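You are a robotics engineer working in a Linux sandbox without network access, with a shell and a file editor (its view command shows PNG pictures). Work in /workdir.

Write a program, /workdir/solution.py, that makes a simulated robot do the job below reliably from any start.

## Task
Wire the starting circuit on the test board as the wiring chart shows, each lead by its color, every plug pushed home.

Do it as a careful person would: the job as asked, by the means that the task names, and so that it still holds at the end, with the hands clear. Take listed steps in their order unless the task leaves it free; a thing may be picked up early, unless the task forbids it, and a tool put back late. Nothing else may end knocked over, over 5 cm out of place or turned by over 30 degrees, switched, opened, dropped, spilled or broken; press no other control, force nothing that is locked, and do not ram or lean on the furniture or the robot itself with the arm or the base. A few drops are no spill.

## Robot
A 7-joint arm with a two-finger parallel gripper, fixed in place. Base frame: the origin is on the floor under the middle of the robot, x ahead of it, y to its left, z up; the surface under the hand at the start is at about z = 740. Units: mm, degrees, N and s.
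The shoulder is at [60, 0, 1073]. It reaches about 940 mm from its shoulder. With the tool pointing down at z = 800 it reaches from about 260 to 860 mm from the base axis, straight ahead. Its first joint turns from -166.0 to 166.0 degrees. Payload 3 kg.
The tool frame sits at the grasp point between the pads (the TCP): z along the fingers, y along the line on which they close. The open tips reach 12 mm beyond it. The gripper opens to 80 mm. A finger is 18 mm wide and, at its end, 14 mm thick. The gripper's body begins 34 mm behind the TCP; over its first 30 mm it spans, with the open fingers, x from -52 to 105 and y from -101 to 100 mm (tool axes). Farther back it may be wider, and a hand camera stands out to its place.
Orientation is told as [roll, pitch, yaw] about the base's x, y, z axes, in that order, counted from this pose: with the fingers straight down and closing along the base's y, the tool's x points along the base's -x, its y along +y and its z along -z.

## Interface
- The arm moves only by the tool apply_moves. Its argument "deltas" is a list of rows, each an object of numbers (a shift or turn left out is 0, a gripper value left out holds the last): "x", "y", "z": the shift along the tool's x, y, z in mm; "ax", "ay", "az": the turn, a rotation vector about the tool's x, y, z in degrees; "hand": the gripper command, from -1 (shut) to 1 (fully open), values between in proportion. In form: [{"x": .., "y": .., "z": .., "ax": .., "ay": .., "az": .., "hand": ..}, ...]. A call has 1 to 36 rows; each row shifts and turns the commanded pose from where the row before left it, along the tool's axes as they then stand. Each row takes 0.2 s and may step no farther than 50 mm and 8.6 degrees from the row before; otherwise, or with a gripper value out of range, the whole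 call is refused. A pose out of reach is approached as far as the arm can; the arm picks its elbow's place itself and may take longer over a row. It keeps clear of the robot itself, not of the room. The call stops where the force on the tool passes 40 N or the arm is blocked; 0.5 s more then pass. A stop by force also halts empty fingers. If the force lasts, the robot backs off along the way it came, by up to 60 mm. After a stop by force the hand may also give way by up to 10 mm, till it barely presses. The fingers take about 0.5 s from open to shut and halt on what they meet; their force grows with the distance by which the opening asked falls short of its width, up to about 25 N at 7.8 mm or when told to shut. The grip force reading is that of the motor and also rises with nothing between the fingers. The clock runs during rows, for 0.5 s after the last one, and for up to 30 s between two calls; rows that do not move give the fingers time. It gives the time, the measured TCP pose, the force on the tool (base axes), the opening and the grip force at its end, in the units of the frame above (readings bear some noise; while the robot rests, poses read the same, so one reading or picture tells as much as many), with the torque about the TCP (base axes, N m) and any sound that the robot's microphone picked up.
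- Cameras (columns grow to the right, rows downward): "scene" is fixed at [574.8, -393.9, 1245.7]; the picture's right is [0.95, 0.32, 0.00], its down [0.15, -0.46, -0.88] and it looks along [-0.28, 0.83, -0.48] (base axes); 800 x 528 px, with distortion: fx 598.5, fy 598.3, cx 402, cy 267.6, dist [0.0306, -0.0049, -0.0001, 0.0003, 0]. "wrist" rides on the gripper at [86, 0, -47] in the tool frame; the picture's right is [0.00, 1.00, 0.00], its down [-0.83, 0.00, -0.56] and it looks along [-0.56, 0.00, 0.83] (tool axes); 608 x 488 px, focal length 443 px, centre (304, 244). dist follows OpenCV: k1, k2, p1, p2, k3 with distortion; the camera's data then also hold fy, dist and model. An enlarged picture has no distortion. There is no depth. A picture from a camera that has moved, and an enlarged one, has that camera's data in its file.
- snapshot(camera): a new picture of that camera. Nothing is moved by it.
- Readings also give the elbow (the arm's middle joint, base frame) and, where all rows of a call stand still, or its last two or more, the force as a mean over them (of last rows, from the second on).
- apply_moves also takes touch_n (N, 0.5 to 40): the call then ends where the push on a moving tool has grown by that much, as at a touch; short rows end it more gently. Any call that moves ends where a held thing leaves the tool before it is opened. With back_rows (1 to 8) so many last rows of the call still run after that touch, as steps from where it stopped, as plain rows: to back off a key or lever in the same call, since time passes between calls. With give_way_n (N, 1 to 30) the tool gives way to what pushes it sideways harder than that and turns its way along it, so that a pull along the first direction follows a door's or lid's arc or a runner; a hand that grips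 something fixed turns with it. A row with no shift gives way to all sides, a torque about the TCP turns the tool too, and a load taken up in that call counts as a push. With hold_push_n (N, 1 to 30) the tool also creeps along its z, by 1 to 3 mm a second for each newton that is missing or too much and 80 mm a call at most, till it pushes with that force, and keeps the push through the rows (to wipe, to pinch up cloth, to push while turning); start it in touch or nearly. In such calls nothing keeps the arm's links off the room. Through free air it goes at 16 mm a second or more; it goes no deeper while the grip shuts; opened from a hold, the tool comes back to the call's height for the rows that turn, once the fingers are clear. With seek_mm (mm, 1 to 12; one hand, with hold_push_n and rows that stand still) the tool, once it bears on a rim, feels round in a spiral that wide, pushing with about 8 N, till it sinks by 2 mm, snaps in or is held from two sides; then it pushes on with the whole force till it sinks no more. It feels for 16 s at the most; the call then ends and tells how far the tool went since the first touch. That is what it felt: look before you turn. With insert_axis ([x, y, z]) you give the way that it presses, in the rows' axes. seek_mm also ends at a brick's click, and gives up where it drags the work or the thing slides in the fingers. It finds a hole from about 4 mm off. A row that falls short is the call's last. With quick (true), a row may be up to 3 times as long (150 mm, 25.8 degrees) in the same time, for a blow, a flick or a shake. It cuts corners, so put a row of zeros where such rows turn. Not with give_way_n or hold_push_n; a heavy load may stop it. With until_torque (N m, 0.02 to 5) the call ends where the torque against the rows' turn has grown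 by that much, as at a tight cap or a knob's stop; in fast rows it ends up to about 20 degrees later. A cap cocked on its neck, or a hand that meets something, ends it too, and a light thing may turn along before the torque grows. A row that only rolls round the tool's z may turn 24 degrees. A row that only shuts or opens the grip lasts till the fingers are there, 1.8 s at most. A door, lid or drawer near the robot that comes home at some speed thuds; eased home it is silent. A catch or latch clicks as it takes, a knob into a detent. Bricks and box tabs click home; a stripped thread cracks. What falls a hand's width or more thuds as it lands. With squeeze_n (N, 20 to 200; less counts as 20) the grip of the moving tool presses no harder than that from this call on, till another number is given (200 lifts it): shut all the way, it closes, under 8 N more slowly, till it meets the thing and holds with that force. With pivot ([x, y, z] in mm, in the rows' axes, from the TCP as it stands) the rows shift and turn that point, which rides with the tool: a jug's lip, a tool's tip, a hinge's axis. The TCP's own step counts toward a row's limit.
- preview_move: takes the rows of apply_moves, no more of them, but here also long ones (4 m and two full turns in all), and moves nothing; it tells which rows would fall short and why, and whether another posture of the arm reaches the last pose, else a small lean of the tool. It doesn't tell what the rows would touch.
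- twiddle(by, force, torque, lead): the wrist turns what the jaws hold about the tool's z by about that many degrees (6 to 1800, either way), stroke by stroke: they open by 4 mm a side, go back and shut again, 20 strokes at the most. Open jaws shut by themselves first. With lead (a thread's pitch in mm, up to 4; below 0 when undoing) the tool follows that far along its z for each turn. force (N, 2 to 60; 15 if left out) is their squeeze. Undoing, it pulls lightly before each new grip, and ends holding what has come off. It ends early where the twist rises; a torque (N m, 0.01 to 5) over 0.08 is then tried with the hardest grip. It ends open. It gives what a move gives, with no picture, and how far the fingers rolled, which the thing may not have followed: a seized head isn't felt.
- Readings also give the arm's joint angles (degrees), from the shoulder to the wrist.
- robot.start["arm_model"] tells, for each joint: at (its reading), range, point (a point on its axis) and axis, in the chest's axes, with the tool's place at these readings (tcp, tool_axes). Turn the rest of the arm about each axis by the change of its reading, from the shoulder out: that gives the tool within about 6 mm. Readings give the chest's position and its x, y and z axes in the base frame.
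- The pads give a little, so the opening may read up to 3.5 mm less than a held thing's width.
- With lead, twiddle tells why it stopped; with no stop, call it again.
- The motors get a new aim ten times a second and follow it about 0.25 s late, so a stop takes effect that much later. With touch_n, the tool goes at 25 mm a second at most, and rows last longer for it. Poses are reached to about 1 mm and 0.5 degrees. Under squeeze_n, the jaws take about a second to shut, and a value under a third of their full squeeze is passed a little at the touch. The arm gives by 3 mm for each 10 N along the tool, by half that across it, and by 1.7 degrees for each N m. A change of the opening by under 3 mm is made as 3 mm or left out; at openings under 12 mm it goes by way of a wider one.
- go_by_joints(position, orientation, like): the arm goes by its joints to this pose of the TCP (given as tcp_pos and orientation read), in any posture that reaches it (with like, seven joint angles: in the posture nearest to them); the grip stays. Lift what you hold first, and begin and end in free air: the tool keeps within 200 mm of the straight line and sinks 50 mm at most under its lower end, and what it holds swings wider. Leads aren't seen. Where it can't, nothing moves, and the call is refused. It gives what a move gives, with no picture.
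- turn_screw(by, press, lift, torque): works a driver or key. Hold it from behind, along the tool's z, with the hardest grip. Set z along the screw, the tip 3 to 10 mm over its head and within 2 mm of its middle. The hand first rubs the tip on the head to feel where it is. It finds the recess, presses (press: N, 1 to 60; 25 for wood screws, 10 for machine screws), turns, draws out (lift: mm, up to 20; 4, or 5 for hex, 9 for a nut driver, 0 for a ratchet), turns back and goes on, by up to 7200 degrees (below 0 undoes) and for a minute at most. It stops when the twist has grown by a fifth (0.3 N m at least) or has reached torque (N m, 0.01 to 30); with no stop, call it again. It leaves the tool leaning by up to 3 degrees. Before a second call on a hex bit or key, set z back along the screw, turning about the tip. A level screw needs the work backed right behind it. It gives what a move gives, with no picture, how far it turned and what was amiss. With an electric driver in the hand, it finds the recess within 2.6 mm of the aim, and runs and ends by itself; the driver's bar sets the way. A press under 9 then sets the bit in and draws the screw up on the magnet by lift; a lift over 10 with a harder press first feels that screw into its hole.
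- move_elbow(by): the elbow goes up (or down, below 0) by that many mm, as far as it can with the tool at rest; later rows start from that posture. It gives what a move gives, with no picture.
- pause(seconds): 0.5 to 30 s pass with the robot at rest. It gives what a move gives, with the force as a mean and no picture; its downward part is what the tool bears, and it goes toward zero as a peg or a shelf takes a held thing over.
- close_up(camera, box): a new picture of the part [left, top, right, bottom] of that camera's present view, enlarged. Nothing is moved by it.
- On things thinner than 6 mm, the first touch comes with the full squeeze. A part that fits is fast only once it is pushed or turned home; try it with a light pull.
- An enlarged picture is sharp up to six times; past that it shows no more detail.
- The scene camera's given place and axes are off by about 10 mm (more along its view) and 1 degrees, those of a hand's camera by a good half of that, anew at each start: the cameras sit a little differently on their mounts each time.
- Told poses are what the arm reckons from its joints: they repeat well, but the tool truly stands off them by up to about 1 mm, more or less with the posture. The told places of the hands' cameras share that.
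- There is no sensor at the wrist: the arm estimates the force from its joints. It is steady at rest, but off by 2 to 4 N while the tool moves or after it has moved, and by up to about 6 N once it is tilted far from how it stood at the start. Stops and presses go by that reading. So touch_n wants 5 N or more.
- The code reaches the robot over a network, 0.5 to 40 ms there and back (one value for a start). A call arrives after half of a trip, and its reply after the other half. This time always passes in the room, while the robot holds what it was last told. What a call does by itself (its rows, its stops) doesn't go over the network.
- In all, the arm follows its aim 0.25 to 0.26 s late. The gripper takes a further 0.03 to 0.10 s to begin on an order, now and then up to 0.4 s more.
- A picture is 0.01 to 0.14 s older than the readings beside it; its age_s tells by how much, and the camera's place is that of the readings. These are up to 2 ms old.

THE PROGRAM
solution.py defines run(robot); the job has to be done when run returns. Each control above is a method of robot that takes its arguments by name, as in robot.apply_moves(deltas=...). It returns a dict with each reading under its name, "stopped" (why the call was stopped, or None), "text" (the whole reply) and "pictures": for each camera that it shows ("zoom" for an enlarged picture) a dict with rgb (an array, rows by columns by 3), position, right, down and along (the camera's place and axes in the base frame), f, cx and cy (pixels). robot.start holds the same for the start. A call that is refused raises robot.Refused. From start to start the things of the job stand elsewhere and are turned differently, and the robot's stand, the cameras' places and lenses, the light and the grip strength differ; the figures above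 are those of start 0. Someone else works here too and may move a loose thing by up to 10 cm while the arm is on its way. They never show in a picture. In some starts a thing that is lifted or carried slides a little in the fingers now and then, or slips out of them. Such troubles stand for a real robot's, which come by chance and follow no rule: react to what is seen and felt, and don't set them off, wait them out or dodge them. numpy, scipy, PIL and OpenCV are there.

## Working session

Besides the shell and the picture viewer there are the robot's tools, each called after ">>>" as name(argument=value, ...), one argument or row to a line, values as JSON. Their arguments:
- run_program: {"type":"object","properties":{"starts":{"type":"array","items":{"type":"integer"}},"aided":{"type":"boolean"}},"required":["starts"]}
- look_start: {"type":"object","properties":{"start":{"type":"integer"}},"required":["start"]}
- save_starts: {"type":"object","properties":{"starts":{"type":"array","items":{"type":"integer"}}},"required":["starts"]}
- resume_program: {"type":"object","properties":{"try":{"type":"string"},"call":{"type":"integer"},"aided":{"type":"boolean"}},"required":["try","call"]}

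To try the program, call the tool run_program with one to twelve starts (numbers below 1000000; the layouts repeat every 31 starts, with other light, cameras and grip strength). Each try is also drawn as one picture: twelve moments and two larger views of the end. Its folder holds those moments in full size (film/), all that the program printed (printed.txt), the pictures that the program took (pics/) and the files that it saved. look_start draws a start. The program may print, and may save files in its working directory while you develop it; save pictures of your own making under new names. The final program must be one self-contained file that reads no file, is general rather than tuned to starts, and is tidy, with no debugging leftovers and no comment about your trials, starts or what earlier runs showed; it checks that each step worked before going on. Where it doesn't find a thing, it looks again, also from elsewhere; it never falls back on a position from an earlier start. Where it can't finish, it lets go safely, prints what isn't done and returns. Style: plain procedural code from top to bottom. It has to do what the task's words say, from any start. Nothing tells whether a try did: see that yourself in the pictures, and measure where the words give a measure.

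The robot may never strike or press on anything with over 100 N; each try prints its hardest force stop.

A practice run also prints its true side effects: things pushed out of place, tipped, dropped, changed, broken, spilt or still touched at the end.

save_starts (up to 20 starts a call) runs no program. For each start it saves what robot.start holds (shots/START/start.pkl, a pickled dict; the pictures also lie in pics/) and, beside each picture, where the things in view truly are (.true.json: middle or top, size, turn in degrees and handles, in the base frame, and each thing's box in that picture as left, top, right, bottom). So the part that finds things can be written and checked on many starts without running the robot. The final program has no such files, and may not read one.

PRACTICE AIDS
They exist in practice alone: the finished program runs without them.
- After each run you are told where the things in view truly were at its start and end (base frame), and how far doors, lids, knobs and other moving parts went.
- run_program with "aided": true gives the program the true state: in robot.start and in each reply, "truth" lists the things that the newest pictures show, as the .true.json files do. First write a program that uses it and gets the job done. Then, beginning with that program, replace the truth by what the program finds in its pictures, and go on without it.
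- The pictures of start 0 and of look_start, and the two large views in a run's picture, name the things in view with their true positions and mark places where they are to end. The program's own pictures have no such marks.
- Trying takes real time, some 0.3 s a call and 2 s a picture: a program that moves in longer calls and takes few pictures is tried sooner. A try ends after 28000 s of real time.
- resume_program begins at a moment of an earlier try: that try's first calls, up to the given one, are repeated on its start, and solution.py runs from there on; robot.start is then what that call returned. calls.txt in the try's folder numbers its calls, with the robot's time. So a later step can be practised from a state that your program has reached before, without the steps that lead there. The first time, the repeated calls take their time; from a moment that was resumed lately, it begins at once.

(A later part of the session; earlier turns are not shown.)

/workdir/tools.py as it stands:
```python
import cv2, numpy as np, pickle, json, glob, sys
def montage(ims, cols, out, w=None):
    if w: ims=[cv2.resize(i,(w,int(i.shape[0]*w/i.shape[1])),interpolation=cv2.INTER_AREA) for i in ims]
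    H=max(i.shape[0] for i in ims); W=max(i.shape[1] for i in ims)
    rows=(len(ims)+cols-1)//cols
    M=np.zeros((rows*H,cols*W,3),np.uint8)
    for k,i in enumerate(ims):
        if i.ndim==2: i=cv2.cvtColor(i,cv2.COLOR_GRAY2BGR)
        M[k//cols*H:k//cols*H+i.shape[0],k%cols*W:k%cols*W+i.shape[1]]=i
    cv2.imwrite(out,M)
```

>>> run_program(
  starts=[124,125,126,127,128,129,130,131,132,147,148,149],
)

```text
start 124: the program ran to its end; ended at 1255 s after 866 calls; force stops 0; side effects: none; picture: runs/084_start124/film.png
truly, at the start (base frame, mm): red jumper lead middle [216.0, 677.0, 743.0]; red bullet plug middle [90.0, 661.0, 746.0], turned -73.0 degrees; red bullet plug middle [103.0, 619.0, 746.0], turned -73.0 degrees; white jumper lead middle [599.0, 184.0, 743.0]; white bullet plug middle [499.0, 105.0, 746.0], turned -42.0 degrees; white bullet plug middle [532.0, 76.0, 746.0], turned -42.0 degrees; yellow jumper lead middle [178.0, 534.0, 743.0]; yellow bullet plug middle [61.0, 489.0, 746.0], turned -63.0 degrees; yellow bullet plug middle [81.0, 450.0, 746.0], turned -63.0 degrees; green jumper lead middle [90.0, 575.0, 743.0]; green bullet plug middle [-38.0, 577.0, 746.0], turned -81.0 degrees; green bullet plug middle [-31.0, 534.0, 746.0], turned -81.0 degrees; black jumper lead middle [534.0, 309.0, 743.0]; black bullet plug middle [447.0, 214.0, 746.0], turned -28.0 degrees; black bullet plug middle [486.0, 193.0, 746.0], turned -28.0 degrees; wiring chart middle [547.0, 558.0, 873.0], turned -43.0 degrees
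truly, at the end (base frame, mm): red jumper lead middle [245.0, 408.0, 880.0]; red bullet plug middle [283.0, 504.0, 813.0], turned -70.0 degrees; red bullet plug middle [207.0, 452.0, 791.0], turned 154.0 degrees; white jumper lead middle [262.0, 324.0, 808.0]; white bullet plug middle [366.0, 293.0, 791.0], turned -20.0 degrees; white bullet plug middle [237.0, 422.0, 791.0], turned -179.0 degrees; yellow jumper lead middle [345.0, 364.0, 803.0]; yellow bullet plug middle [286.0, 373.0, 791.0], turned -140.0 degrees; yellow bullet plug middle [395.0, 264.0, 791.0], turned 165.0 degrees; green jumper lead middle [365.0, 294.0, 828.0]; green bullet plug middle [403.0, 383.0, 797.0], turned 16.0 degrees; green bullet plug middle [316.0, 343.0, 791.0], turned 146.0 degrees; black jumper lead middle [331.0, 378.0, 849.0]; black bullet plug middle [313.0, 474.0, 813.0], turned 20.0 degrees; black bullet plug middle [433.0, 354.0, 797.0], turned 110.0 degrees; wiring chart middle [547.0, 558.0, 873.0], turned -43.0 degrees
All five leads are wired and every plug is home.

start 125: the program ran to its end; ended at 1200 s after 785 calls; force stops 0; side effects: none; picture: runs/084_start125/film.png
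truly, at the start (base frame, mm): red jumper lead middle [425.0, -129.0, 743.0]; red bullet plug middle [351.0, -25.0, 746.0], turned -135.0 degrees; red bullet plug middle [320.0, -56.0, 746.0], turned -135.0 degrees; white jumper lead middle [159.0, -682.0, 743.0]; white bullet plug middle [110.0, -564.0, 746.0], turned -147.0 degrees; white bullet plug middle [73.0, -588.0, 746.0], turned -147.0 degrees; yellow jumper lead middle [389.0, -221.0, 787.0]; yellow bullet plug middle [332.0, -123.0, 746.0], turned -139.0 degrees; yellow bullet plug middle [299.0, -152.0, 746.0], turned -139.0 degrees; green jumper lead middle [789.0, -41.0, 743.0]; green bullet plug middle [667.0, -4.0, 746.0], turned -97.0 degrees; green bullet plug middle [662.0, -48.0, 746.0], turned -97.0 degrees; black jumper lead middle [82.0, -471.0, 743.0]; black bullet plug middle [68.0, -344.0, 746.0], turned -164.0 degrees; black bullet plug middle [26.0, -357.0, 746.0], turned -164.0 degrees
truly, at the end (base frame, mm): red jumper lead middle [336.0, -256.0, 874.0]; red bullet plug middle [433.0, -283.0, 813.0], turned -135.0 degrees; red bullet plug middle [381.0, -207.0, 790.0], turned 65.0 degrees; white jumper lead middle [314.0, -332.0, 808.0]; white bullet plug middle [351.0, -237.0, 791.0], turned -110.0 degrees; white bullet plug middle [223.0, -366.0, 791.0], turned 61.0 degrees; yellow jumper lead middle [195.0, -285.0, 844.0]; yellow bullet plug middle [302.0, -286.0, 790.0], turned -50.0 degrees; yellow bullet plug middle [193.0, -395.0, 791.0], turned 166.0 degrees; green jumper lead middle [302.0, -297.0, 803.0]; green bullet plug middle [272.0, -316.0, 791.0], turned -35.0 degrees; green bullet plug middle [313.0, -403.0, 797.0], turned 49.0 degrees; black jumper lead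 middle [299.0, -333.0, 859.0]; black bullet plug middle [403.0, -312.0, 813.0], turned -30.0 degrees; black bullet plug middle [283.0, -433.0, 797.0], turned 60.0 degrees; wiring chart middle [516.0, -563.0, 873.0], turned -151.0 degrees
All five leads are wired and every plug is home.

start 126: the program ran to its end; ended at 1032 s after 673 calls; force stops 0; side effects: none; picture: runs/084_start126/film.png
truly, at the start (base frame, mm): red jumper lead middle [197.0, 455.0, 751.0]; red bullet plug middle [84.0, 403.0, 746.0], turned -57.0 degrees; red bullet plug middle [108.0, 366.0, 746.0], turned -57.0 degrees; white jumper lead middle [644.0, 136.0, 743.0]; white bullet plug middle [545.0, 55.0, 746.0], turned -41.0 degrees; white bullet plug middle [579.0, 26.0, 746.0], turned -41.0 degrees; yellow jumper lead middle [230.0, 599.0, 743.0]; yellow bullet plug middle [151.0, 498.0, 746.0], turned -28.0 degrees; yellow bullet plug middle [190.0, 477.0, 746.0], turned -28.0 degrees; green jumper lead middle [61.0, 634.0, 743.0]; green bullet plug middle [-31.0, 545.0, 746.0], turned -36.0 degrees; green bullet plug middle [4.0, 519.0, 746.0], turned -36.0 degrees; black jumper lead middle [653.0, 272.0, 743.0]; black bullet plug middle [553.0, 193.0, 746.0], turned -42.0 degrees; black bullet plug middle [586.0, 163.0, 746.0], turned -42.0 degrees
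truly, at the end (base frame, mm): red jumper lead middle [279.0, 371.0, 841.0]; red bullet plug middle [243.0, 417.0, 791.0], turned 155.0 degrees; red bullet plug middle [318.0, 468.0, 813.0], turned -140.0 degrees; white jumper lead middle [313.0, 319.0, 814.0]; white bullet plug middle [401.0, 258.0, 791.0], turned -24.0 degrees; white bullet plug middle [272.0, 387.0, 791.0], turned -90.0 degrees; yellow jumper lead middle [329.0, 250.0, 819.0]; yellow bullet plug middle [431.0, 228.0, 791.0], turned 96.0 degrees; yellow bullet plug middle [322.0, 337.0, 791.0], turned -140.0 degrees; green jumper lead middle [386.0, 264.0, 814.0]; green bullet plug middle [438.0, 348.0, 797.0], turned -9.0 degrees; green bullet plug middle [351.0, 308.0, 791.0], turned 145.0 degrees; black jumper lead middle [427.0, 368.0, 831.0]; black bullet plug middle [348.0, 439.0, 813.0], turned -29.0 degrees; black bullet plug middle [468.0, 318.0, 797.0], turned -10.0 degrees; wiring chart middle [552.0, 548.0, 873.0], turned -53.0 degrees
All five leads are wired and every plug is home.

start 127: the program ran to its end; ended at 1081 s after 687 calls; force stops 0; side effects: none; picture: runs/084_start127/film.png
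truly, at the start (base frame, mm): red jumper lead middle [127.0, 642.0, 743.0]; red bullet plug middle [22.0, 569.0, 746.0], turned -45.0 degrees; red bullet plug middle [53.0, 538.0, 746.0], turned -45.0 degrees; white jumper lead middle [549.0, 168.0, 743.0]; white bullet plug middle [430.0, 121.0, 746.0], turned -59.0 degrees; white bullet plug middle [453.0, 84.0, 746.0], turned -59.0 degrees; yellow jumper lead middle [231.0, 586.0, 743.0]; yellow bullet plug middle [113.0, 537.0, 746.0], turned -58.0 degrees; yellow bullet plug middle [136.0, 500.0, 746.0], turned -58.0 degrees; green jumper lead middle [201.0, 737.0, 743.0]; green bullet plug middle [79.0, 709.0, 746.0], turned -73.0 degrees; green bullet plug middle [92.0, 667.0, 746.0], turned -73.0 degrees; black jumper lead middle [443.0, 225.0, 743.0]; black bullet plug middle [340.0, 215.0, 746.0], turned -10.0 degrees; black bullet plug middle [384.0, 207.0, 746.0], turned -10.0 degrees
truly, at the end (base frame, mm): red jumper lead middle [230.0, 548.0, 834.0]; red bullet plug middle [318.0, 539.0, 813.0], turned 15.0 degrees; red bullet plug middle [243.0, 487.0, 791.0], turned 154.0 degrees; white jumper lead middle [310.0, 365.0, 797.0]; white bullet plug middle [401.0, 329.0, 791.0], turned -26.0 degrees; white bullet plug middle [272.0, 457.0, 791.0], turned -91.0 degrees; yellow jumper lead middle [332.0, 336.0, 811.0]; yellow bullet plug middle [431.0, 299.0, 791.0], turned -25.0 degrees; yellow bullet plug middle [322.0, 408.0, 791.0], turned -140.0 degrees; green jumper lead middle [375.0, 356.0, 813.0]; green bullet plug middle [438.0, 419.0, 797.0], turned -146.0 degrees; green bullet plug middle [352.0, 378.0, 791.0], turned -125.0 degrees; black jumper lead middle [398.0, 416.0, 855.0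]; black bullet plug middle [468.0, 389.0, 797.0], turned 106.0 degrees; black bullet plug middle [348.0, 509.0, 813.0], turned -75.0 degrees; wiring chart middle [497.0, 669.0, 873.0], turned -46.0 degrees
All five leads are wired and every plug is home.

start 128: the program ran to its end; ended at 1056 s after 717 calls; force stops 0; side effects: none; picture: runs/084_start128/film.png
truly, at the start (base frame, mm): red jumper lead middle [271.0, 618.0, 743.0]; red bullet plug middle [204.0, 509.0, 746.0], turned -21.0 degrees; red bullet plug middle [246.0, 494.0, 746.0], turned -24.0 degrees; white jumper lead middle [802.0, 85.0, 743.0]; white bullet plug middle [682.0, 41.0, 746.0], turned -60.0 degrees; white bullet plug middle [705.0, 3.0, 746.0], turned -60.0 degrees; yellow jumper lead middle [243.0, 491.0, 743.0]; yellow bullet plug middle [170.0, 387.0, 746.0], turned -25.0 degrees; yellow bullet plug middle [210.0, 368.0, 746.0], turned -25.0 degrees; green jumper lead middle [90.0, 573.0, 743.0]; green bullet plug middle [17.0, 469.0, 746.0], turned -25.0 degrees; green bullet plug middle [57.0, 450.0, 746.0], turned -25.0 degrees; black jumper lead middle [715.0, 205.0, 743.0]; black bullet plug middle [600.0, 150.0, 746.0], turned -54.0 degrees; black bullet plug middle [626.0, 114.0, 746.0], turned -54.0 degrees; wiring chart middle [620.0, 525.0, 873.0], turned -54.0 degrees
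truly, at the end (base frame, mm): red jumper lead middle [355.0, 300.0, 839.0]; red bullet plug middle [313.0, 346.0, 791.0], turned 154.0 degrees; red bullet plug middle [389.0, 397.0, 813.0], turned -136.0 degrees; white jumper lead middle [424.0, 261.0, 813.0]; white bullet plug middle [343.0, 316.0, 791.0], turned 0.0 degrees; white bullet plug middle [472.0, 187.0, 791.0], turned -25.0 degrees; yellow jumper lead middle [407.0, 188.0, 802.0]; yellow bullet plug middle [501.0, 158.0, 791.0], turned -25.0 degrees; yellow bullet plug middle [392.0, 267.0, 791.0], turned -140.0 degrees; green jumper lead middle [442.0, 223.0, 805.0]; green bullet plug middle [422.0, 237.0, 791.0], turned -35.0 degrees; green bullet plug middle [509.0, 277.0, 797.0], turned 100.0 degrees; black jumper lead middle [441.0, 270.0, 832.0]; black bullet plug middle [419.0, 368.0, 813.0], turned 59.0 degrees; black bullet plug middle [539.0, 248.0, 797.0], turned 100.0 degrees; wiring chart middle [620.0, 525.0, 873.0], turned -54.0 degrees
All five leads are wired and every plug is home.

start 129: the program ran to its end; ended at 938 s after 593 calls; force stops 0; side effects: none; picture: runs/084_start129/film.png
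truly, at the start (base frame, mm): red jumper lead middle [382.0, -163.0, 760.0]; red bullet plug middle [352.0, -43.0, 746.0], turned -153.0 degrees; red bullet plug middle [312.0, -63.0, 746.0], turned -153.0 degrees; white jumper lead middle [43.0, -593.0, 743.0]; white bullet plug middle [-10.0, -477.0, 746.0], turned -145.0 degrees; white bullet plug middle [-46.0, -502.0, 746.0], turned -145.0 degrees; yellow jumper lead middle [490.0, -199.0, 743.0]; yellow bullet plug middle [459.0, -78.0, 746.0], turned -160.0 degrees; yellow bullet plug middle [417.0, -93.0, 746.0], turned -160.0 degrees; green jumper lead middle [630.0, -176.0, 743.0]; green bullet plug middle [616.0, -49.0, 746.0], turned -164.0 degrees; green bullet plug middle [574.0, -61.0, 746.0], turned -164.0 degrees; black jumper lead middle [162.0, -473.0, 743.0]; black bullet plug middle [99.0, -362.0, 746.0], turned -140.0 degrees; black bullet plug middle [65.0, -390.0, 746.0], turned -140.0 degrees; wiring chart middle [558.0, -492.0, 873.0], turned -144.0 degrees
truly, at the end (base frame, mm): red jumper lead middle [360.0, -219.0, 900.0]; red bullet plug middle [433.0, -283.0, 813.0], turned -50.0 degrees; red bullet plug middle [381.0, -207.0, 791.0], turned 65.0 degrees; white jumper lead middle [292.0, -294.0, 810.0]; white bullet plug middle [223.0, -366.0, 791.0], turned -115.0 degrees; white bullet plug middle [351.0, -237.0, 790.0], turned -180.0 degrees; yellow jumper lead middle [221.0, -301.0, 801.0]; yellow bullet plug middle [193.0, -395.0, 791.0], turned -105.0 degrees; yellow bullet plug middle [302.0, -286.0, 790.0], turned 130.0 degrees; green jumper lead middle [233.0, -346.0, 808.0]; green bullet plug middle [272.0, -316.0, 791.0], turned -35.0 degrees; green bullet plug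 middle [313.0, -403.0, 797.0], turned 69.0 degrees; black jumper lead middle [304.0, -333.0, 847.0]; black bullet plug middle [403.0, -313.0, 813.0], turned -30.0 degrees; black bullet plug middle [283.0, -433.0, 797.0], turned 10.0 degrees; wiring chart middle [558.0, -492.0, 873.0], turned -144.0 degrees
All five leads are wired and every plug is home.

start 130: the program ran to its end; ended at 1004 s after 641 calls; force stops 0; side effects: none; picture: runs/084_start130/film.png
truly, at the start (base frame, mm): red jumper lead middle [462.0, 319.0, 749.0]; red bullet plug middle [363.0, 390.0, 746.0], turned -118.0 degrees; red bullet plug middle [342.0, 351.0, 746.0], turned -118.0 degrees; white jumper lead middle [472.0, -397.0, 743.0]; white bullet plug middle [371.0, -319.0, 746.0], turned -117.0 degrees; white bullet plug middle [351.0, -358.0, 746.0], turned -117.0 degrees; yellow jumper lead middle [537.0, 317.0, 743.0]; yellow bullet plug middle [409.0, 313.0, 746.0], turned -78.0 degrees; yellow bullet plug middle [418.0, 270.0, 746.0], turned -78.0 degrees; green jumper lead middle [549.0, 414.0, 743.0]; green bullet plug middle [422.0, 404.0, 746.0], turned -76.0 degrees; green bullet plug middle [432.0, 361.0, 746.0], turned -76.0 degrees; black jumper lead middle [403.0, -170.0, 743.0]; black bullet plug middle [303.0, -88.0, 746.0], turned -111.0 degrees; black bullet plug middle [287.0, -129.0, 746.0], turned -111.0 degrees; wiring chart middle [730.0, 68.0, 873.0], turned -92.0 degrees
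truly, at the end (base frame, mm): red jumper lead middle [415.0, 156.0, 903.0]; red bullet plug middle [506.0, 156.0, 813.0], turned -115.0 degrees; red bullet plug middle [416.0, 173.0, 791.0], turned 109.0 degrees; white jumper lead middle [385.0, 43.0, 803.0]; white bullet plug middle [416.0, -51.0, 791.0], turned 34.0 degrees; white bullet plug middle [416.0, 131.0, 791.0], turned -45.0 degrees; yellow jumper lead middle [360.0, -2.0, 799.0]; yellow bullet plug middle [416.0, -93.0, 791.0], turned 45.0 degrees; yellow bullet plug middle [416.0, 61.0, 790.0], turned 175.0 degrees; green jumper lead middle [404.0, 11.0, 805.0]; green bullet plug middle [506.0, -14.0, 797.0], turned 124.0 degrees; green bullet plug middle [416.0, 19.0, 791.0], turned -170.0 degrees; black jumper lead middle [460.0, 24.0, 846.0]; black bullet plug middle [506.0, 114.0, 813.0], turned -70.0 degrees; black bullet plug middle [506.0, -56.0, 797.0], turned -40.0 degrees; wiring chart middle [730.0, 68.0, 873.0], turned -92.0 degrees
All five leads are wired and every plug is home.

start 131: the program ran to its end; ended at 1021 s after 658 calls; force stops 0; side effects: none; picture: runs/084_start131/film.png
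truly, at the start (base frame, mm): red jumper lead middle [396.0, 105.0, 743.0]; red bullet plug middle [279.0, 155.0, 746.0], turned -103.0 degrees; red bullet plug middle [269.0, 112.0, 746.0], turned -103.0 degrees; white jumper lead middle [551.0, -440.0, 743.0]; white bullet plug middle [425.0, -437.0, 746.0], turned -82.0 degrees; white bullet plug middle [430.0, -480.0, 746.0], turned -78.0 degrees; yellow jumper lead middle [551.0, 87.0, 743.0]; yellow bullet plug middle [440.0, 147.0, 746.0], turned -113.0 degrees; yellow bullet plug middle [423.0, 106.0, 746.0], turned -113.0 degrees; green jumper lead middle [463.0, 298.0, 743.0]; green bullet plug middle [341.0, 334.0, 746.0], turned -96.0 degrees; green bullet plug middle [336.0, 291.0, 746.0], turned -96.0 degrees; black jumper lead middle [585.0, -374.0, 743.0]; black bullet plug middle [457.0, -346.0, 746.0], turned -96.0 degrees; black bullet plug middle [464.0, -378.0, 746.0], turned -101.0 degrees; wiring chart middle [723.0, -77.0, 873.0], turned -100.0 degrees
truly, at the end (base frame, mm): red jumper lead middle [416.0, -43.0, 869.0]; red bullet plug middle [506.0, 6.0, 813.0], turned -95.0 degrees; red bullet plug middle [416.0, 23.0, 790.0], turned 109.0 degrees; white jumper lead middle [441.0, -106.0, 806.0]; white bullet plug middle [416.0, -201.0, 791.0], turned -70.0 degrees; white bullet plug middle [416.0, -19.0, 791.0], turned -45.0 degrees; yellow jumper lead middle [359.0, -158.0, 819.0]; yellow bullet plug middle [416.0, -243.0, 791.0], turned 50.0 degrees; yellow bullet plug middle [416.0, -89.0, 791.0], turned 175.0 degrees; green jumper lead middle [411.0, -186.0, 814.0]; green bullet plug middle [506.0, -164.0, 797.0], turned -59.0 degrees; green bullet plug middle [416.0, -131.0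, 791.0], turned 100.0 degrees; black jumper lead middle [508.0, -133.0, 814.0]; black bullet plug middle [506.0, -36.0, 813.0], turned -75.0 degrees; black bullet plug middle [506.0, -205.0, 804.0], turned -80.0 degrees; wiring chart middle [723.0, -77.0, 873.0], turned -100.0 degrees
All five leads are wired and every plug is home.

start 132: the program ran to its end; ended at 1050 s after 672 calls; force stops 0; side effects: none; picture: runs/084_start132/film.png
truly, at the start (base frame, mm): red jumper lead middle [234.0, 595.0, 743.0]; red bullet plug middle [107.0, 582.0, 746.0], turned -77.0 degrees; red bullet plug middle [120.0, 541.0, 746.0], turned -73.0 degrees; white jumper lead middle [705.0, 225.0, 743.0]; white bullet plug middle [594.0, 162.0, 746.0], turned -51.0 degrees; white bullet plug middle [621.0, 128.0, 746.0], turned -51.0 degrees; yellow jumper lead middle [225.0, 523.0, 744.0]; yellow bullet plug middle [145.0, 422.0, 746.0], turned -29.0 degrees; yellow bullet plug middle [185.0, 403.0, 746.0], turned -30.0 degrees; green jumper lead middle [110.0, 576.0, 743.0]; green bullet plug middle [-17.0, 573.0, 746.0], turned -79.0 degrees; green bullet plug middle [-9.0, 530.0, 746.0], turned -79.0 degrees; black jumper lead middle [507.0, 195.0, 743.0]; black bullet plug middle [381.0, 174.0, 746.0], turned -71.0 degrees; black bullet plug middle [396.0, 133.0, 746.0], turned -71.0 degrees
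truly, at the end (base frame, mm): red jumper lead middle [270.0, 525.0, 880.0]; red bullet plug middle [354.0, 504.0, 813.0], turned -60.0 degrees; red bullet plug middle [278.0, 452.0, 791.0], turned 65.0 degrees; white jumper lead middle [351.0, 332.0, 795.0]; white bullet plug middle [436.0, 293.0, 791.0], turned -25.0 degrees; white bullet plug middle [308.0, 422.0, 791.0], turned -91.0 degrees; yellow jumper lead middle [394.0, 340.0, 824.0]; yellow bullet plug middle [357.0, 373.0, 791.0], turned 40.0 degrees; yellow bullet plug middle [466.0, 264.0, 791.0], turned 166.0 degrees; green jumper lead middle [407.0, 315.0, 801.0]; green bullet plug middle [387.0, 343.0, 791.0], turned -35.0 degrees; green bullet plug middle [474.0, 383.0, 797.0], turned 125.0 degrees; black jumper lead middle [403.0, 371.0, 853.0]; black bullet plug middle [383.0, 474.0, 813.0], turned 60.0 degrees; black bullet plug middle [504.0, 354.0, 797.0], turned 125.0 degrees; wiring chart middle [579.0, 649.0, 873.0], turned -28.0 degrees
All five leads are wired and every plug is home.

start 147: the program ran to its end; ended at 1222 s after 798 calls; force stops 0; side effects: none; picture: runs/084_start147/film.png
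truly, at the start (base frame, mm): red jumper lead middle [251.0, 503.0, 743.0]; red bullet plug middle [142.0, 466.0, 746.0], turned -81.0 degrees; red bullet plug middle [149.0, 423.0, 746.0], turned -81.0 degrees; white jumper lead middle [818.0, 154.0, 743.0]; white bullet plug middle [728.0, 64.0, 746.0], turned -35.0 degrees; white bullet plug middle [764.0, 39.0, 746.0], turned -35.0 degrees; yellow jumper lead middle [339.0, 518.0, 743.0]; yellow bullet plug middle [245.0, 431.0, 746.0], turned -38.0 degrees; yellow bullet plug middle [280.0, 404.0, 746.0], turned -38.0 degrees; green jumper lead middle [143.0, 606.0, 743.0]; green bullet plug middle [54.0, 514.0, 746.0], turned -34.0 degrees; green bullet plug middle [90.0, 490.0, 746.0], turned -34.0 degrees; black jumper lead middle [597.0, 136.0, 743.0]; black bullet plug middle [471.0, 126.0, 746.0], turned -59.0 degrees; black bullet plug middle [494.0, 88.0, 746.0], turned -59.0 degrees
truly, at the end (base frame, mm): red jumper lead middle [347.0, 455.0, 852.0]; red bullet plug middle [424.0, 433.0, 813.0], turned 0.0 degrees; red bullet plug middle [349.0, 381.0, 791.0], turned 155.0 degrees; white jumper lead middle [418.0, 274.0, 864.0]; white bullet plug middle [378.0, 351.0, 791.0], turned -82.0 degrees; white bullet plug middle [507.0, 223.0, 791.0], turned -24.0 degrees; yellow jumper lead middle [436.0, 271.0, 819.0]; yellow bullet plug middle [537.0, 193.0, 791.0], turned -25.0 degrees; yellow bullet plug middle [428.0, 302.0, 791.0], turned 130.0 degrees; green jumper lead middle [484.0, 242.0, 804.0]; green bullet plug middle [458.0, 272.0, 791.0], turned 145.0 degrees; green bullet plug middle [545.0, 312.0, 797.0], turned 82.0 degrees; black jumper lead middle [480.0, 302.0, 848.0]; black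 bullet plug middle [454.0, 403.0, 813.0], turned -90.0 degrees; black bullet plug middle [574.0, 283.0, 797.0], turned 81.0 degrees; wiring chart middle [676.0, 456.0, 873.0], turned -47.0 degrees
All five leads are wired and every plug is home.

start 148: the program ran to its end; ended at 1015 s after 645 calls; force stops 0; side effects: none; picture: runs/084_start148/film.png
truly, at the start (base frame, mm): red jumper lead middle [147.0, 574.0, 743.0]; red bullet plug middle [40.0, 504.0, 746.0], turned -47.0 degrees; red bullet plug middle [71.0, 472.0, 746.0], turned -47.0 degrees; white jumper lead middle [612.0, 179.0, 743.0]; white bullet plug middle [529.0, 83.0, 746.0], turned -31.0 degrees; white bullet plug middle [566.0, 60.0, 746.0], turned -31.0 degrees; yellow jumper lead middle [220.0, 471.0, 743.0]; yellow bullet plug middle [158.0, 380.0, 746.0], turned -49.0 degrees; yellow bullet plug middle [187.0, 347.0, 746.0], turned -49.0 degrees; green jumper lead middle [130.0, 653.0, 743.0]; green bullet plug middle [8.0, 616.0, 746.0], turned -63.0 degrees; green bullet plug middle [28.0, 576.0, 746.0], turned -63.0 degrees; black jumper lead middle [509.0, 204.0, 743.0]; black bullet plug middle [389.0, 160.0, 746.0], turned -60.0 degrees; black bullet plug middle [412.0, 122.0, 746.0], turned -60.0 degrees; wiring chart middle [634.0, 539.0, 873.0], turned -61.0 degrees
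truly, at the end (base frame, mm): red jumper lead middle [326.0, 405.0, 871.0]; red bullet plug middle [354.0, 504.0, 813.0], turned -45.0 degrees; red bullet plug middle [278.0, 452.0, 791.0], turned 155.0 degrees; white jumper lead middle [351.0, 330.0, 794.0]; white bullet plug middle [436.0, 293.0, 791.0], turned -25.0 degrees; white bullet plug middle [308.0, 422.0, 791.0], turned -91.0 degrees; yellow jumper lead middle [346.0, 301.0, 826.0]; yellow bullet plug middle [357.0, 373.0, 791.0], turned -50.0 degrees; yellow bullet plug middle [466.0, 264.0, 791.0], turned -25.0 degrees; green jumper lead middle [415.0, 312.0, 808.0]; green bullet plug middle [387.0, 343.0, 791.0], turned -35.0 degrees; green bullet plug middle [474.0, 383.0, 797.0], turned 155.0 degrees; black jumper lead middle [403.0, 370.0, 853.0]; black bullet plug middle [383.0, 474.0, 813.0], turned 60.0 degrees; black bullet plug middle [503.0, 354.0, 797.0], turned 159.0 degrees; wiring chart middle [634.0, 539.0, 873.0], turned -61.0 degrees
All five leads are wired and every plug is home.

start 149: the program ran to its end; ended at 1099 s after 722 calls; force stops 0; side effects: none; picture: runs/084_start149/film.png
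truly, at the start (base frame, mm): red jumper lead middle [207.0, 564.0, 743.0]; red bullet plug middle [106.0, 485.0, 746.0], turned -42.0 degrees; red bullet plug middle [139.0, 455.0, 746.0], turned -42.0 degrees; white jumper lead middle [521.0, 98.0, 743.0]; white bullet plug middle [398.0, 56.0, 746.0], turned -49.0 degrees; white bullet plug middle [426.0, 23.0, 746.0], turned -49.0 degrees; yellow jumper lead middle [222.0, 413.0, 743.0]; yellow bullet plug middle [130.0, 335.0, 746.0], turned -53.0 degrees; yellow bullet plug middle [157.0, 300.0, 746.0], turned -53.0 degrees; green jumper lead middle [83.0, 496.0, 743.0]; green bullet plug middle [73.0, 419.0, 746.0], turned -54.0 degrees; green bullet plug middle [99.0, 383.0, 746.0], turned -54.0 degrees; black jumper lead middle [645.0, 216.0, 743.0]; black bullet plug middle [574.0, 153.0, 746.0], turned -26.0 degrees; black bullet plug middle [614.0, 133.0, 746.0], turned -26.0 degrees
truly, at the end (base frame, mm): red jumper lead middle [284.0, 386.0, 914.0]; red bullet plug middle [354.0, 433.0, 813.0], turned -45.0 degrees; red bullet plug middle [278.0, 381.0, 791.0], turned 65.0 degrees; white jumper lead middle [342.0, 260.0, 801.0]; white bullet plug middle [436.0, 223.0, 791.0], turned -24.0 degrees; white bullet plug middle [308.0, 351.0, 791.0], turned -90.0 degrees; yellow jumper lead middle [412.0, 227.0, 830.0]; yellow bullet plug middle [466.0, 193.0, 791.0], turned -24.0 degrees; yellow bullet plug middle [357.0, 302.0, 791.0], turned -50.0 degrees; green jumper lead middle [429.0, 226.0, 815.0]; green bullet plug middle [387.0, 272.0, 791.0], turned 144.0 degrees; green bullet plug middle [474.0, 313.0, 797.0], turned 100.0 degrees; black jumper lead middle [408.0, 328.0, 869.0]; black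 bullet plug middle [383.0, 403.0, 813.0], turned 150.0 degrees; black bullet plug middle [504.0, 283.0, 797.0], turned 150.0 degrees; wiring chart middle [664.0, 456.0, 873.0], turned -60.0 degrees
All five leads are wired and every plug is home.
```

```bash
cd /workdir && cat story.py calls.py; ls runs/084_start131 runs/084_start131/pics | head -20; ls runs/084_start131/pics | wc -l; python calls.py runs/084_start131 500 | cut -c1-200 | tail -170
```

```text
# story.py RUNDIR FROM TO COLS W : montage of a clean run's pictures between two call numbers
from tools import *
d,a,b,cols,w=sys.argv[1],*map(int,sys.argv[2:6])
C=[(int(l.split()[0]),l.split()[1]) for l in open(d+'/calls.txt') if l.split()[-1] in('snapshot','close_up')]
F=[f for f in sorted(glob.glob(d+'/pics/*.png'),key=lambda f:int(f.split('/')[-1].split('_')[0])) if not f.split('/')[-1].startswith('000')]
print(len(C),len(F))
ims=[]
for (n,t),f in zip(C,F):
    if a<=n<=b:
        im=cv2.imread(f); im=cv2.resize(im,(w,int(w*0.8)),interpolation=cv2.INTER_AREA)
        cv2.putText(im,'%d %s %s'%(n,t,f.split('/')[-1]),(3,14),0,0.5,(255,255,0),2); ims.append(im)
print(len(ims)); montage(ims,cols,'tmp/m1.png')
import sys
L=[l.split() for l in open(sys.argv[1]+'/calls.txt')]
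out=[];prev=0
for n,t,_,k in L:
    t=float(t); s={'apply_moves':'%.1f'%(t-prev),'pause':'p','snapshot':'[S%s t%d]\n'%(n,t),'close_up':'Z','move_elbow':'E','go_by_joints':'J'}[k]; prev=t
    if int(n)>=int(sys.argv[2]): out.append(s)
print(' '.join(out))
runs/084_start131:
calls.txt
film
film.png
pics
printed.txt
solution.py

runs/084_start131/pics:
000_scene.json
000_scene.png
000_wrist.json
000_wrist.png
001_scene.json
001_scene.png
007_wrist.json
007_wrist.png
013_wrist.json
013_wrist.png
019_wrist.json
256
0.7 0.9 4.3 3.4 E 3.3 1.7 p 7.3 p Z 1.5 p Z 1.3 1.5 1.4 1.3 1.1 1.1 0.9 1.0 1.1 1.3 0.9 1.7 1.1 1.3 9.4 0.7 4.9 0.7 p [S533 t885]
 1.5 3.1 1.5 p [S538 t892]
 0.9 p [S541 t894]
 1.3 1.1 1.3 0.7 0.8 0.9 18.9 3.5 1.9 p Z 1.5 p Z 1.2 0.7 1.3 0.9 1.0 0.7 0.7 0.7 1.5 0.9 0.7 0.7 0.7 0.7 1.3 1.1 0.9 1.1 0.9 0.7 1.8 1.1 1.3 8.9 0.7 E 7.7 0.9 0.7 p [S586 t972]
 Z Z Z Z Z Z Z Z Z 0.7 E 2.1 0.7 p [S601 t978]
 Z Z Z Z Z Z Z Z Z Z 0.7 2.3 0.7 p [S616 t983]
 Z Z Z Z Z Z Z Z Z Z 0.8 E 2.7 0.7 p [S632 t989]
 Z Z Z Z Z Z Z Z Z Z 0.7 2.7 0.7 p [S647 t994]
 Z Z Z Z Z Z Z Z Z Z 25.8
```

View /workdir/runs/084_start131/film.png

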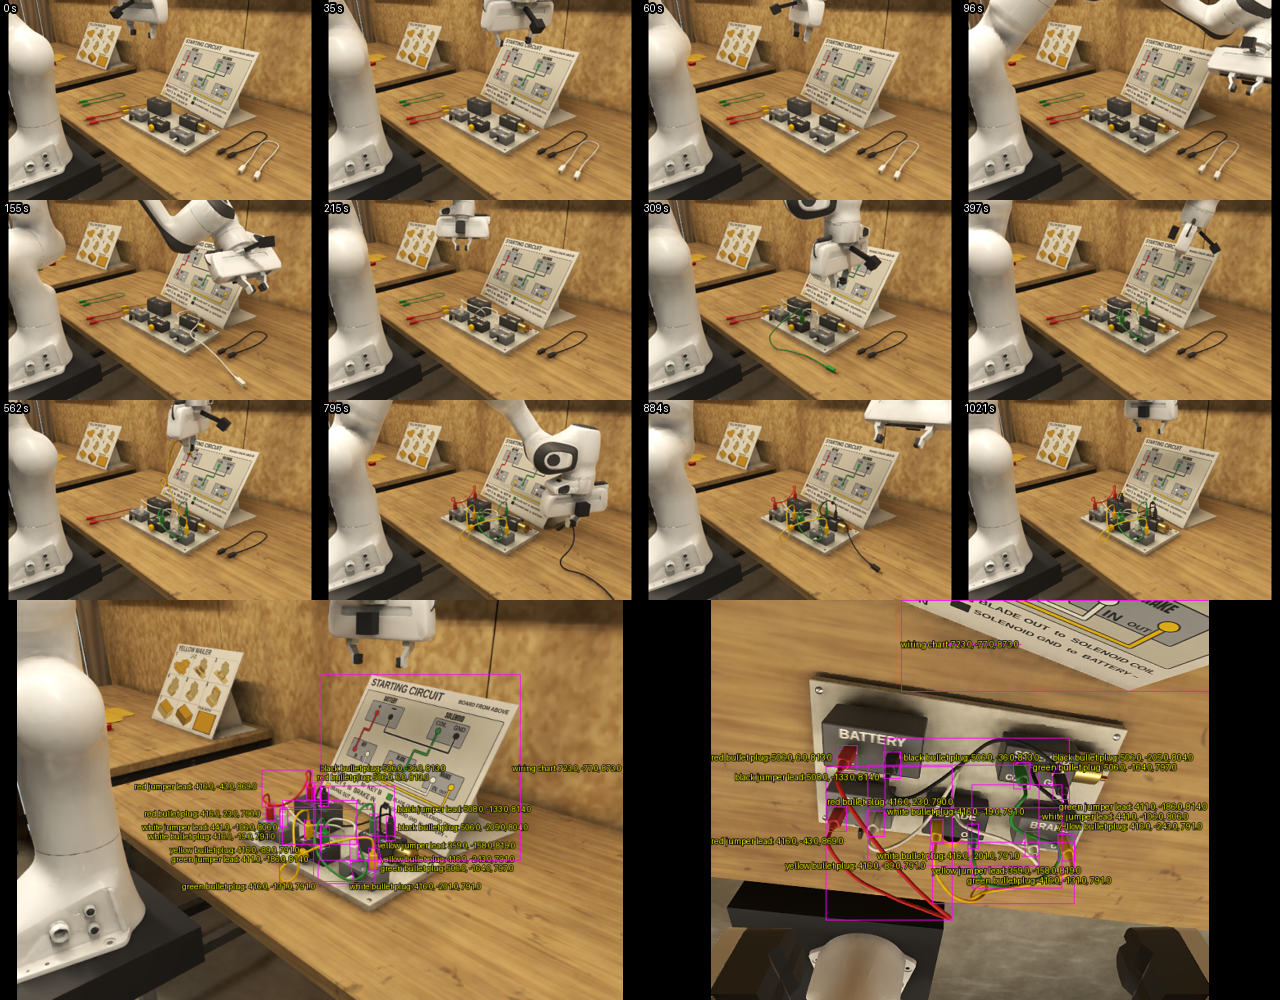

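```bash
cd /workdir && ls runs/084_start131/pics/*.png | sort -t/ -k4 -n | tail -62 | xargs -n1 basename | tr '\n' ' '; cat runs/084_start131/pics/$(ls runs/084_start131/pics | grep zoom | grep json | sort -n | tail -1); python story.py runs/084_start131 586 660 11 170
```

```text
542_wrist.png 558_zoom.png 561_zoom.png 582_wrist.png 587_wrist.png 590_wrist.png 601_zoom.png 604_zoom.png 636_wrist.png 637_zoom.png 638_zoom.png 639_zoom.png 640_zoom.png 641_zoom.png 642_zoom.png 643_zoom.png 644_zoom.png 645_zoom.png 651_wrist.png 652_zoom.png 653_zoom.png 654_zoom.png 655_zoom.png 656_zoom.png 657_zoom.png 658_zoom.png 659_zoom.png 660_zoom.png 661_zoom.png 667_wrist.png 668_zoom.png 669_zoom.png 670_zoom.png 671_zoom.png 672_zoom.png 673_zoom.png 674_zoom.png 675_zoom.png 676_zoom.png 677_zoom.png 683_wrist.png 684_zoom.png 685_zoom.png 686_zoom.png 687_zoom.png 688_zoom.png 689_zoom.png 690_zoom.png 691_zoom.png 692_zoom.png 693_zoom.png 698_wrist.png 699_zoom.png 700_zoom.png 701_zoom.png 702_zoom.png 703_zoom.png 704_zoom.png 705_zoom.png 706_zoom.png 707_zoom.png 708_zoom.png {"position": [693.7, -69.0, 992.7], "right": [0.1718, -0.9852, 0.0008], "down": [-0.6435, -0.1115, 0.7573], "along": [-0.7459, -0.1306, -0.653], "f": 2246.4, "cx": 912.0, "cy": 370.7, "age_s": 0.042}126 126
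54
```

View /workdir/tmp/m1.png

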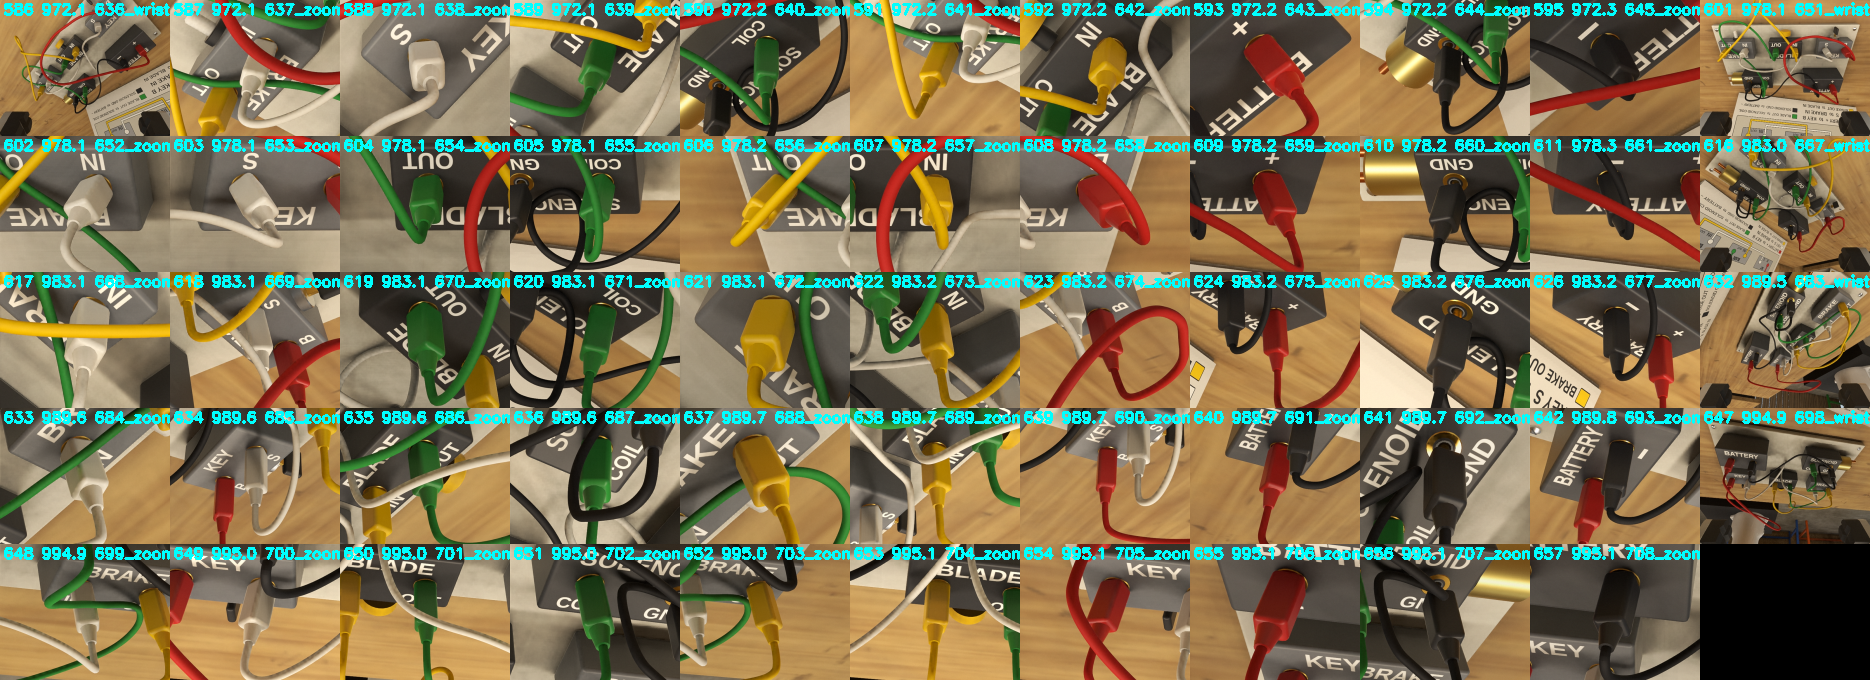

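```bash
cd /workdir && cat src/45_calib.py; cat chk.py t_chk.py t_check2.py | head -80
```

```text
# ---------------------------------------------------------------- measuring the board

def ring_response(view, middle, half, cell):
    """How well a socket's ring, brass or glaring white, fits at each point of a level grid round middle."""
    patch = sample(log_colours(view), project(view, level_grid(middle, half + 9, cell)), np.nan)
    if np.isnan(patch).any():
        return np.zeros((2 * round(half / cell) + 1,) * 2, np.float32)
    radius = np.linalg.norm(level_grid(np.zeros(3), 9, cell), axis=2)
    ring, rest = (radius > 4.0) & (radius < 6.25), (radius < 3.6) | (radius > 6.6) & (radius < 8.0)
    kernel = (ring / ring.sum() - rest / rest.sum()).astype(np.float32)
    tones = [ramp(tone - np.percentile(tone, 30), 0.05, full).astype(np.float32)
             for tone, full in ((patch[..., 0] - patch[..., 2], 0.6), (patch.mean(2), 0.8))]
    brass, glare = (cv2.matchTemplate(tone, kernel, cv2.TM_CCORR) for tone in tones)
    return brass if brass.max() > 0.4 else glare


def find_ring(view, middle, half):
    """The pixel of the ring's middle, if one shows within half of where it is expected."""
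    cell = 0.25
    response = ring_response(view, middle, half, cell)
    if response.max() < 0.4 or response.max() > response[1:-1, 1:-1].max():
        return None
    weight = np.maximum(response - 0.9 * response.max(), 0)
    return project(view, np.tensordot(weight, level_grid(middle, half, cell), 2) / weight.sum())


def sight_rings(job, view, half, nearer=0.0):
    """Sightings (view, socket, pixel) of the rings, all shifted alike by up to half, with the camera so much nearer."""
    view = make_view(view, job["mount"] + [0, 0, nearer, 0, 0, 0])
    places = {name: from_board(job["board"], place) for name, place in SOCKETS.items()}
    responses = [np.maximum(ring_response(view, place, half, 0.5), 0) ** 2 for place in places.values()]
    votes = sum(cv2.GaussianBlur(cv2.dilate(response, np.ones((7, 7))), (0, 0), 2) for response in responses)
    offset = level_grid(np.zeros(3), half, 0.5).reshape(-1, 3)[votes.argmax()]
    seen = [(view, name, find_ring(view, place + offset, 4)) for name, place in places.items()]
    return [sighting for sighting in seen if sighting[2] is not None]


def fit_board(job, height, doubt):
    """Fits the board's pose and the wrist camera's mount to the sightings; gives the error that is left.

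    The bench is taken to be at height, give or take doubt.
    """
    def misses(values):
        rows = [(project(make_view(view, values[4:]), from_board(values[:4], SOCKETS[name])) - pixel)
                * np.linalg.norm(view["eye"] - job["board"][:3]) / view["f"] / 0.4
                for view, name, pixel in job["sightings"]]
        return np.concatenate(rows + [values[4:7] / [6, 6, 12], values[7:] / 0.8, [(values[2] - height) / doubt]])

    fit = least_squares(misses, np.append(job["board"], job["mount"]), loss="soft_l1",
                        x_scale=[1, 1, 1, .3, 1, 1, 1, .2, .2, .2])
    job["board"], job["mount"] = fit.x[:4], fit.x[4:]
    return 0.4 * np.percentile(np.abs(fit.fun[:-7]), 80)


def locate_board(job):
    """Finds the board roughly, in the scene camera or else by sweeping the bench with the wrist camera."""
    robot = job["robot"]
    score, board = search_board(make_view(robot.snapshot(camera="scene")["pictures"]["scene"]))
    first = bearing(tool_pose(job)[0])
    targets = [board[:3]] if score > 0.55 else []
    targets += [520 * toward(first + turn) + BENCH_Z * UP for turn in (0, 35, -35, 70, -70)]
    for target in targets:
        goal = viewpoint(job, target, 470)
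        if not (reset_posture(job, goal) or travel(job, goal)):
            continue
        score, board = search_board(photograph(job))
        dbg("board", score, board)  # DBG
        if score > 0.6:
            job["board"] = board
            if measure_board(job):
                return True
    return False


def measure_board(job):
    """Sights the sockets from several sides, which fixes both the board and the camera's mount."""
    views, job["sightings"] = [], []
    for u, distance, swing, tilt in ((0, 360, 0, 30), (-50, 290, -80, 20), (50, 290, 30, 50), (60, 250, 90, -10),
                                     (0, 300, 170, 0), (-70, 250, 110, -15), (0, 240, -10, 10)):
        if travel(job, viewpoint(job, from_board(job["board"], [u, 0, 45]), distance, swing, tilt)):
            views.append(photograph(job))
            choices = [sight_rings(job, views[-1], 30, nearer) for nearer in (0, -12, 12, -24, 24, -36, 36)]
            job["sightings"] += max(choices, key=len)
            if len(job["sightings"]) < 4:
                return False
            fit_board(job, BENCH_Z, 3)
            dbg("rings", len(job["sightings"]), job["board"], job["mount"])  # DBG
    job["sightings"] = [sighting for view in views for sighting in sight_rings(job, view, 2)]
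    return len(job["sightings"]) >= 25 and fit_board(job, BENCH_Z, 10) < 1.0


def on_chart(across, up):
    """Points of the chart's face in its own frame, by their distances across it and up from its foot."""
    foot, top = np.array(CHART_FACE, float)
    return np.concatenate([across[..., None], foot + up[..., None] * (top - foot) / np.linalg.norm(top - foot)], -1)


def search_chart(view, board):
    """Best match of the chart's outline behind the board: (score, chart)."""
    across, up = (g.ravel() for g in np.meshgrid(np.linspace(-1, 1, 15), np.linspace(-1, 1, 9)))
    rim, half = np.maximum(np.abs(across), np.abs(up)) == 1, np.linalg.norm(np.subtract(*CHART_FACE)) / 2
    outlines = [on_chart(across[rim] * (CHART_WIDTH / 2 + grow), half + up[rim] * (half + grow)) for grow in (-6, 6)]
    logs = log_colours(view)
    warmth = logs[..., 0] - logs[..., 2]
    paper = ramp(warmth - np.percentile(warmth, 75), -0.25, -0.45) * ramp(logs.mean(2) - np.median(logs), -0.3, 0.0)
    paper = cv2.GaussianBlur(paper.astype(np.float32), (0, 0), 2.0)
    feet = from_board(board, [(u, v, 0) for u in range(-200, 201, 8) for v in range(200, 421, 6)])
    matches = []
    for yaw in board[3] + np.arange(-30, 31, 2):
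        inner, outer = (sample(paper, project(view, feet[:, None] + outline @ spin(yaw).T), np.nan)
                        for outline in outlines)
        scores = np.nan_to_num(inner - outer).mean(1)
        matches.append((scores.max(), np.append(feet[scores.argmax()], yaw)))
    return max(matches, key=lambda match: match[0])


def read_chart(view, chart):
    """The two sockets of each colour, from the dots on the chart's plan of the board; None if a dot is unclear."""
    logs, inks, misfits = log_colours(view), np.repeat(list(COLOURS.values()), 2, axis=0), []
    across, up = np.meshgrid(np.arange(-16, 17.0), np.arange(-16, 17.0))
    for u, v, _ in SOCKETS.values():
        patch = sample(logs, project(view, from_board(chart, on_chart(1.16 * u + across, 170 + 1.06 * v + up))))
        tones = (cv2.blur(patch, (7, 7)) - np.median(patch, axis=(0, 1)))[6:-6, 6:-6].reshape(-1, 1, 3)
        misfits.append(np.linalg.norm(tones - inks, axis=2).min(0) / np.linalg.norm(inks, axis=1))
    sockets, chosen = linear_sum_assignment(misfits)
    dbg("dots", np.array(misfits)[sockets, chosen])  # DBG
    circuit = {}
    for name, ink in zip(SOCKETS, chosen):
        circuit.setdefault(list(COLOURS)[ink // 2], []).append(name)
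    return circuit if np.array(misfits)[sockets, chosen].max() < 0.6 else None


def locate_chart(job):
    """Finds and reads the chart, which stands behind the board and which the hand has to keep off."""
    for u, distance in ((30, 560), (-60, 560), (120, 560), (-130, 600), (0, 640)):
        if travel(job, viewpoint(job, from_board(job["board"], [u, 270, 90]), distance, 0, 2)):
            view = photograph(job)
            score, chart = search_chart(view, job["board"])
            dbg("chart", score, chart)  # DBG
            circuit = read_chart(view, chart) if score > 0.3 else None
            if circuit:
                job["chart"], job["circuit"] = chart, circuit
                return True
    return False

# data for the socket check: sets() -> list of (dir, socket, true lift, [(side, picno)])
import glob,re
def sets(pattern='runs/024_start*'):
    out=[]
    for d in sorted(glob.glob(pattern)):
        true={}; zs={}; prev=''
        def flush():
            for k,v in zs.items(): out.append((d,k,true.get(k),v))
            zs.clear()
        for l in open(d+'/log.txt'):
            if l.startswith('TRUE'):
                if zs: flush(); true={}
                m=re.match(r'TRUE ([A-Z+ -]+?) (-?\d[\d.]*|unseen)',l); true[m[1]]=None if m[2]=='unseen' else float(m[2])+0.33
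            if l.startswith('   zoom'):
                w=l.split(); zs.setdefault(' '.join(w[1:-2]),[]).append((int(w[-2]),int(w[-1])))
        flush()
    return out
from off import *
from chk import sets
from multiprocessing import Pool
S=sets(*sys.argv[1:2])
def f(s):
    cv2.setNumThreads(1)
    Ds=[load(s[0],n) for _,n in s[3]]; t=time.time()
    return plug_height(Ds[0]['job'],s[1],[view_of(D) for D in Ds]),time.time()-t
with Pool(2) as p: R=p.map(f,S)
pickle.dump((S,R),open('tmp/chk.pkl','wb'))
for k in range(0,len(S),10):
    med=np.median([r[0][1] for r in R[k:k+10]])
    print(S[k][0][-7:],'med %.1f'%med,' '.join('%s%.1f(%d)'%('' if s[2] is not None and abs(s[2])<0.4 else '[%s]'%(None if s[2] is None else round(s[2],1)),r[0][1]-med,100*r[0][0]) for s,r in zip(S[k:k+10],R[k:k+10])))
print(np.mean([r[1] for r in R]))
from off import *
import re
def checks(runs):
    for d in sorted(sum([glob.glob(f'runs/{r}_start*') for r in runs],[])):
        L=open(d+'/log.txt').read().split('\n'); Z={}; T={}
        for i,l in enumerate(L):
            m=re.match(r'   zoom (.*) (-?\d+) (\d+)$',l)
            if m: Z.setdefault(m[1],[]).append(int(m[3]))
            m=re.match(r'TRUE (.*?) (-?\d+\.\d+) ',l)
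            if m: T[m[1]]=float(m[2])
            if l.startswith('check') and Z:
                P={}
                for k in L[i+1:]:
                    if k.startswith('check'): break
                    m=re.match(r'pressed (.*) (\S+) \S+$',k)
                    if m: P[m[1]]=m[2]
                yield d,Z,T,P,l; Z={}; T={}
def new_height(job, socket, views):
    foot = from_board(job["board"], SOCKETS[socket])
    images = [cv2.GaussianBlur(log_colours(view), (0, 0), 1.2) for view in views]

    def scores(poses):
        yaws, which = np.unique(poses[:, 3], return_inverse=True)
        total = -0.02 * (poses[:, :2] ** 2).sum(1)
        for view, image in zip(views, images):
            points, normals = np.moveaxis([standing_outline(view["eye"], foot, yaw) for yaw in yaws], 1, 0)[:, which]
            points = points + poses[:, None, :3] + (points[..., 2:] - foot[2]) / BODY * (poses[:, None, 4:] @ np.eye(3)[:2])
            inner, outer = (sample(image, project(view, points + gap * normals)) for gap in (-0.35, 0.35))
            total += np.sqrt(np.minimum(np.linalg.norm(inner - outer, axis=2) / 0.6, 1.0)).mean(1) / len(views)
        return total

    leans = [(0, 0), *[0.9 * toward(turn)[:2] for turn in range(0, 360, 60)]]
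    starts = np.array([(0, 0, z, yaw, *lean) for z in np.arange(-1, 12, 0.5) for yaw in range(0, 90, 6) for lean in leans])
    values = scores(starts).reshape(26, -1)
    tops = starts.reshape(26, -1, 6)[np.arange(26), values.argmax(1)][np.argsort(-values.max(1))[:4]]
    score, pose = max((climb(scores, start, [0.3, 0.3, 0.3, 3, 0.4, 0.4], 8) for start in tops), key=lambda fit: fit[0])
    return score, pose[2], pose
if __name__=='__main__':
    for d,Z,T,P,l in checks(sys.argv[1:]):
        old=eval(l[l.index('{'):]); t=time.time(); R={}
        for name,ns in Z.items():
            R[name]=new_height(load(d,ns[0])['job'],name,[view_of(load(d,n)) for n in ns])
        level=np.clip(np.percentile([r[1] for r in R.values() if r[0]>0.65] or [0],35),-0.2,0.6)
        print(d[5:],'%.1f'%level,' | '.join('%s>%.2f %.1f%s%s'%(old[n][2:],r[0],r[1]-level,' T%.1f'%T[n] if n in T else '',' P'+P[n] if n in P else '') for n,r in R.items()).replace('>0.','>'),'%.0fs'%(time.time()-t),flush=True)
```

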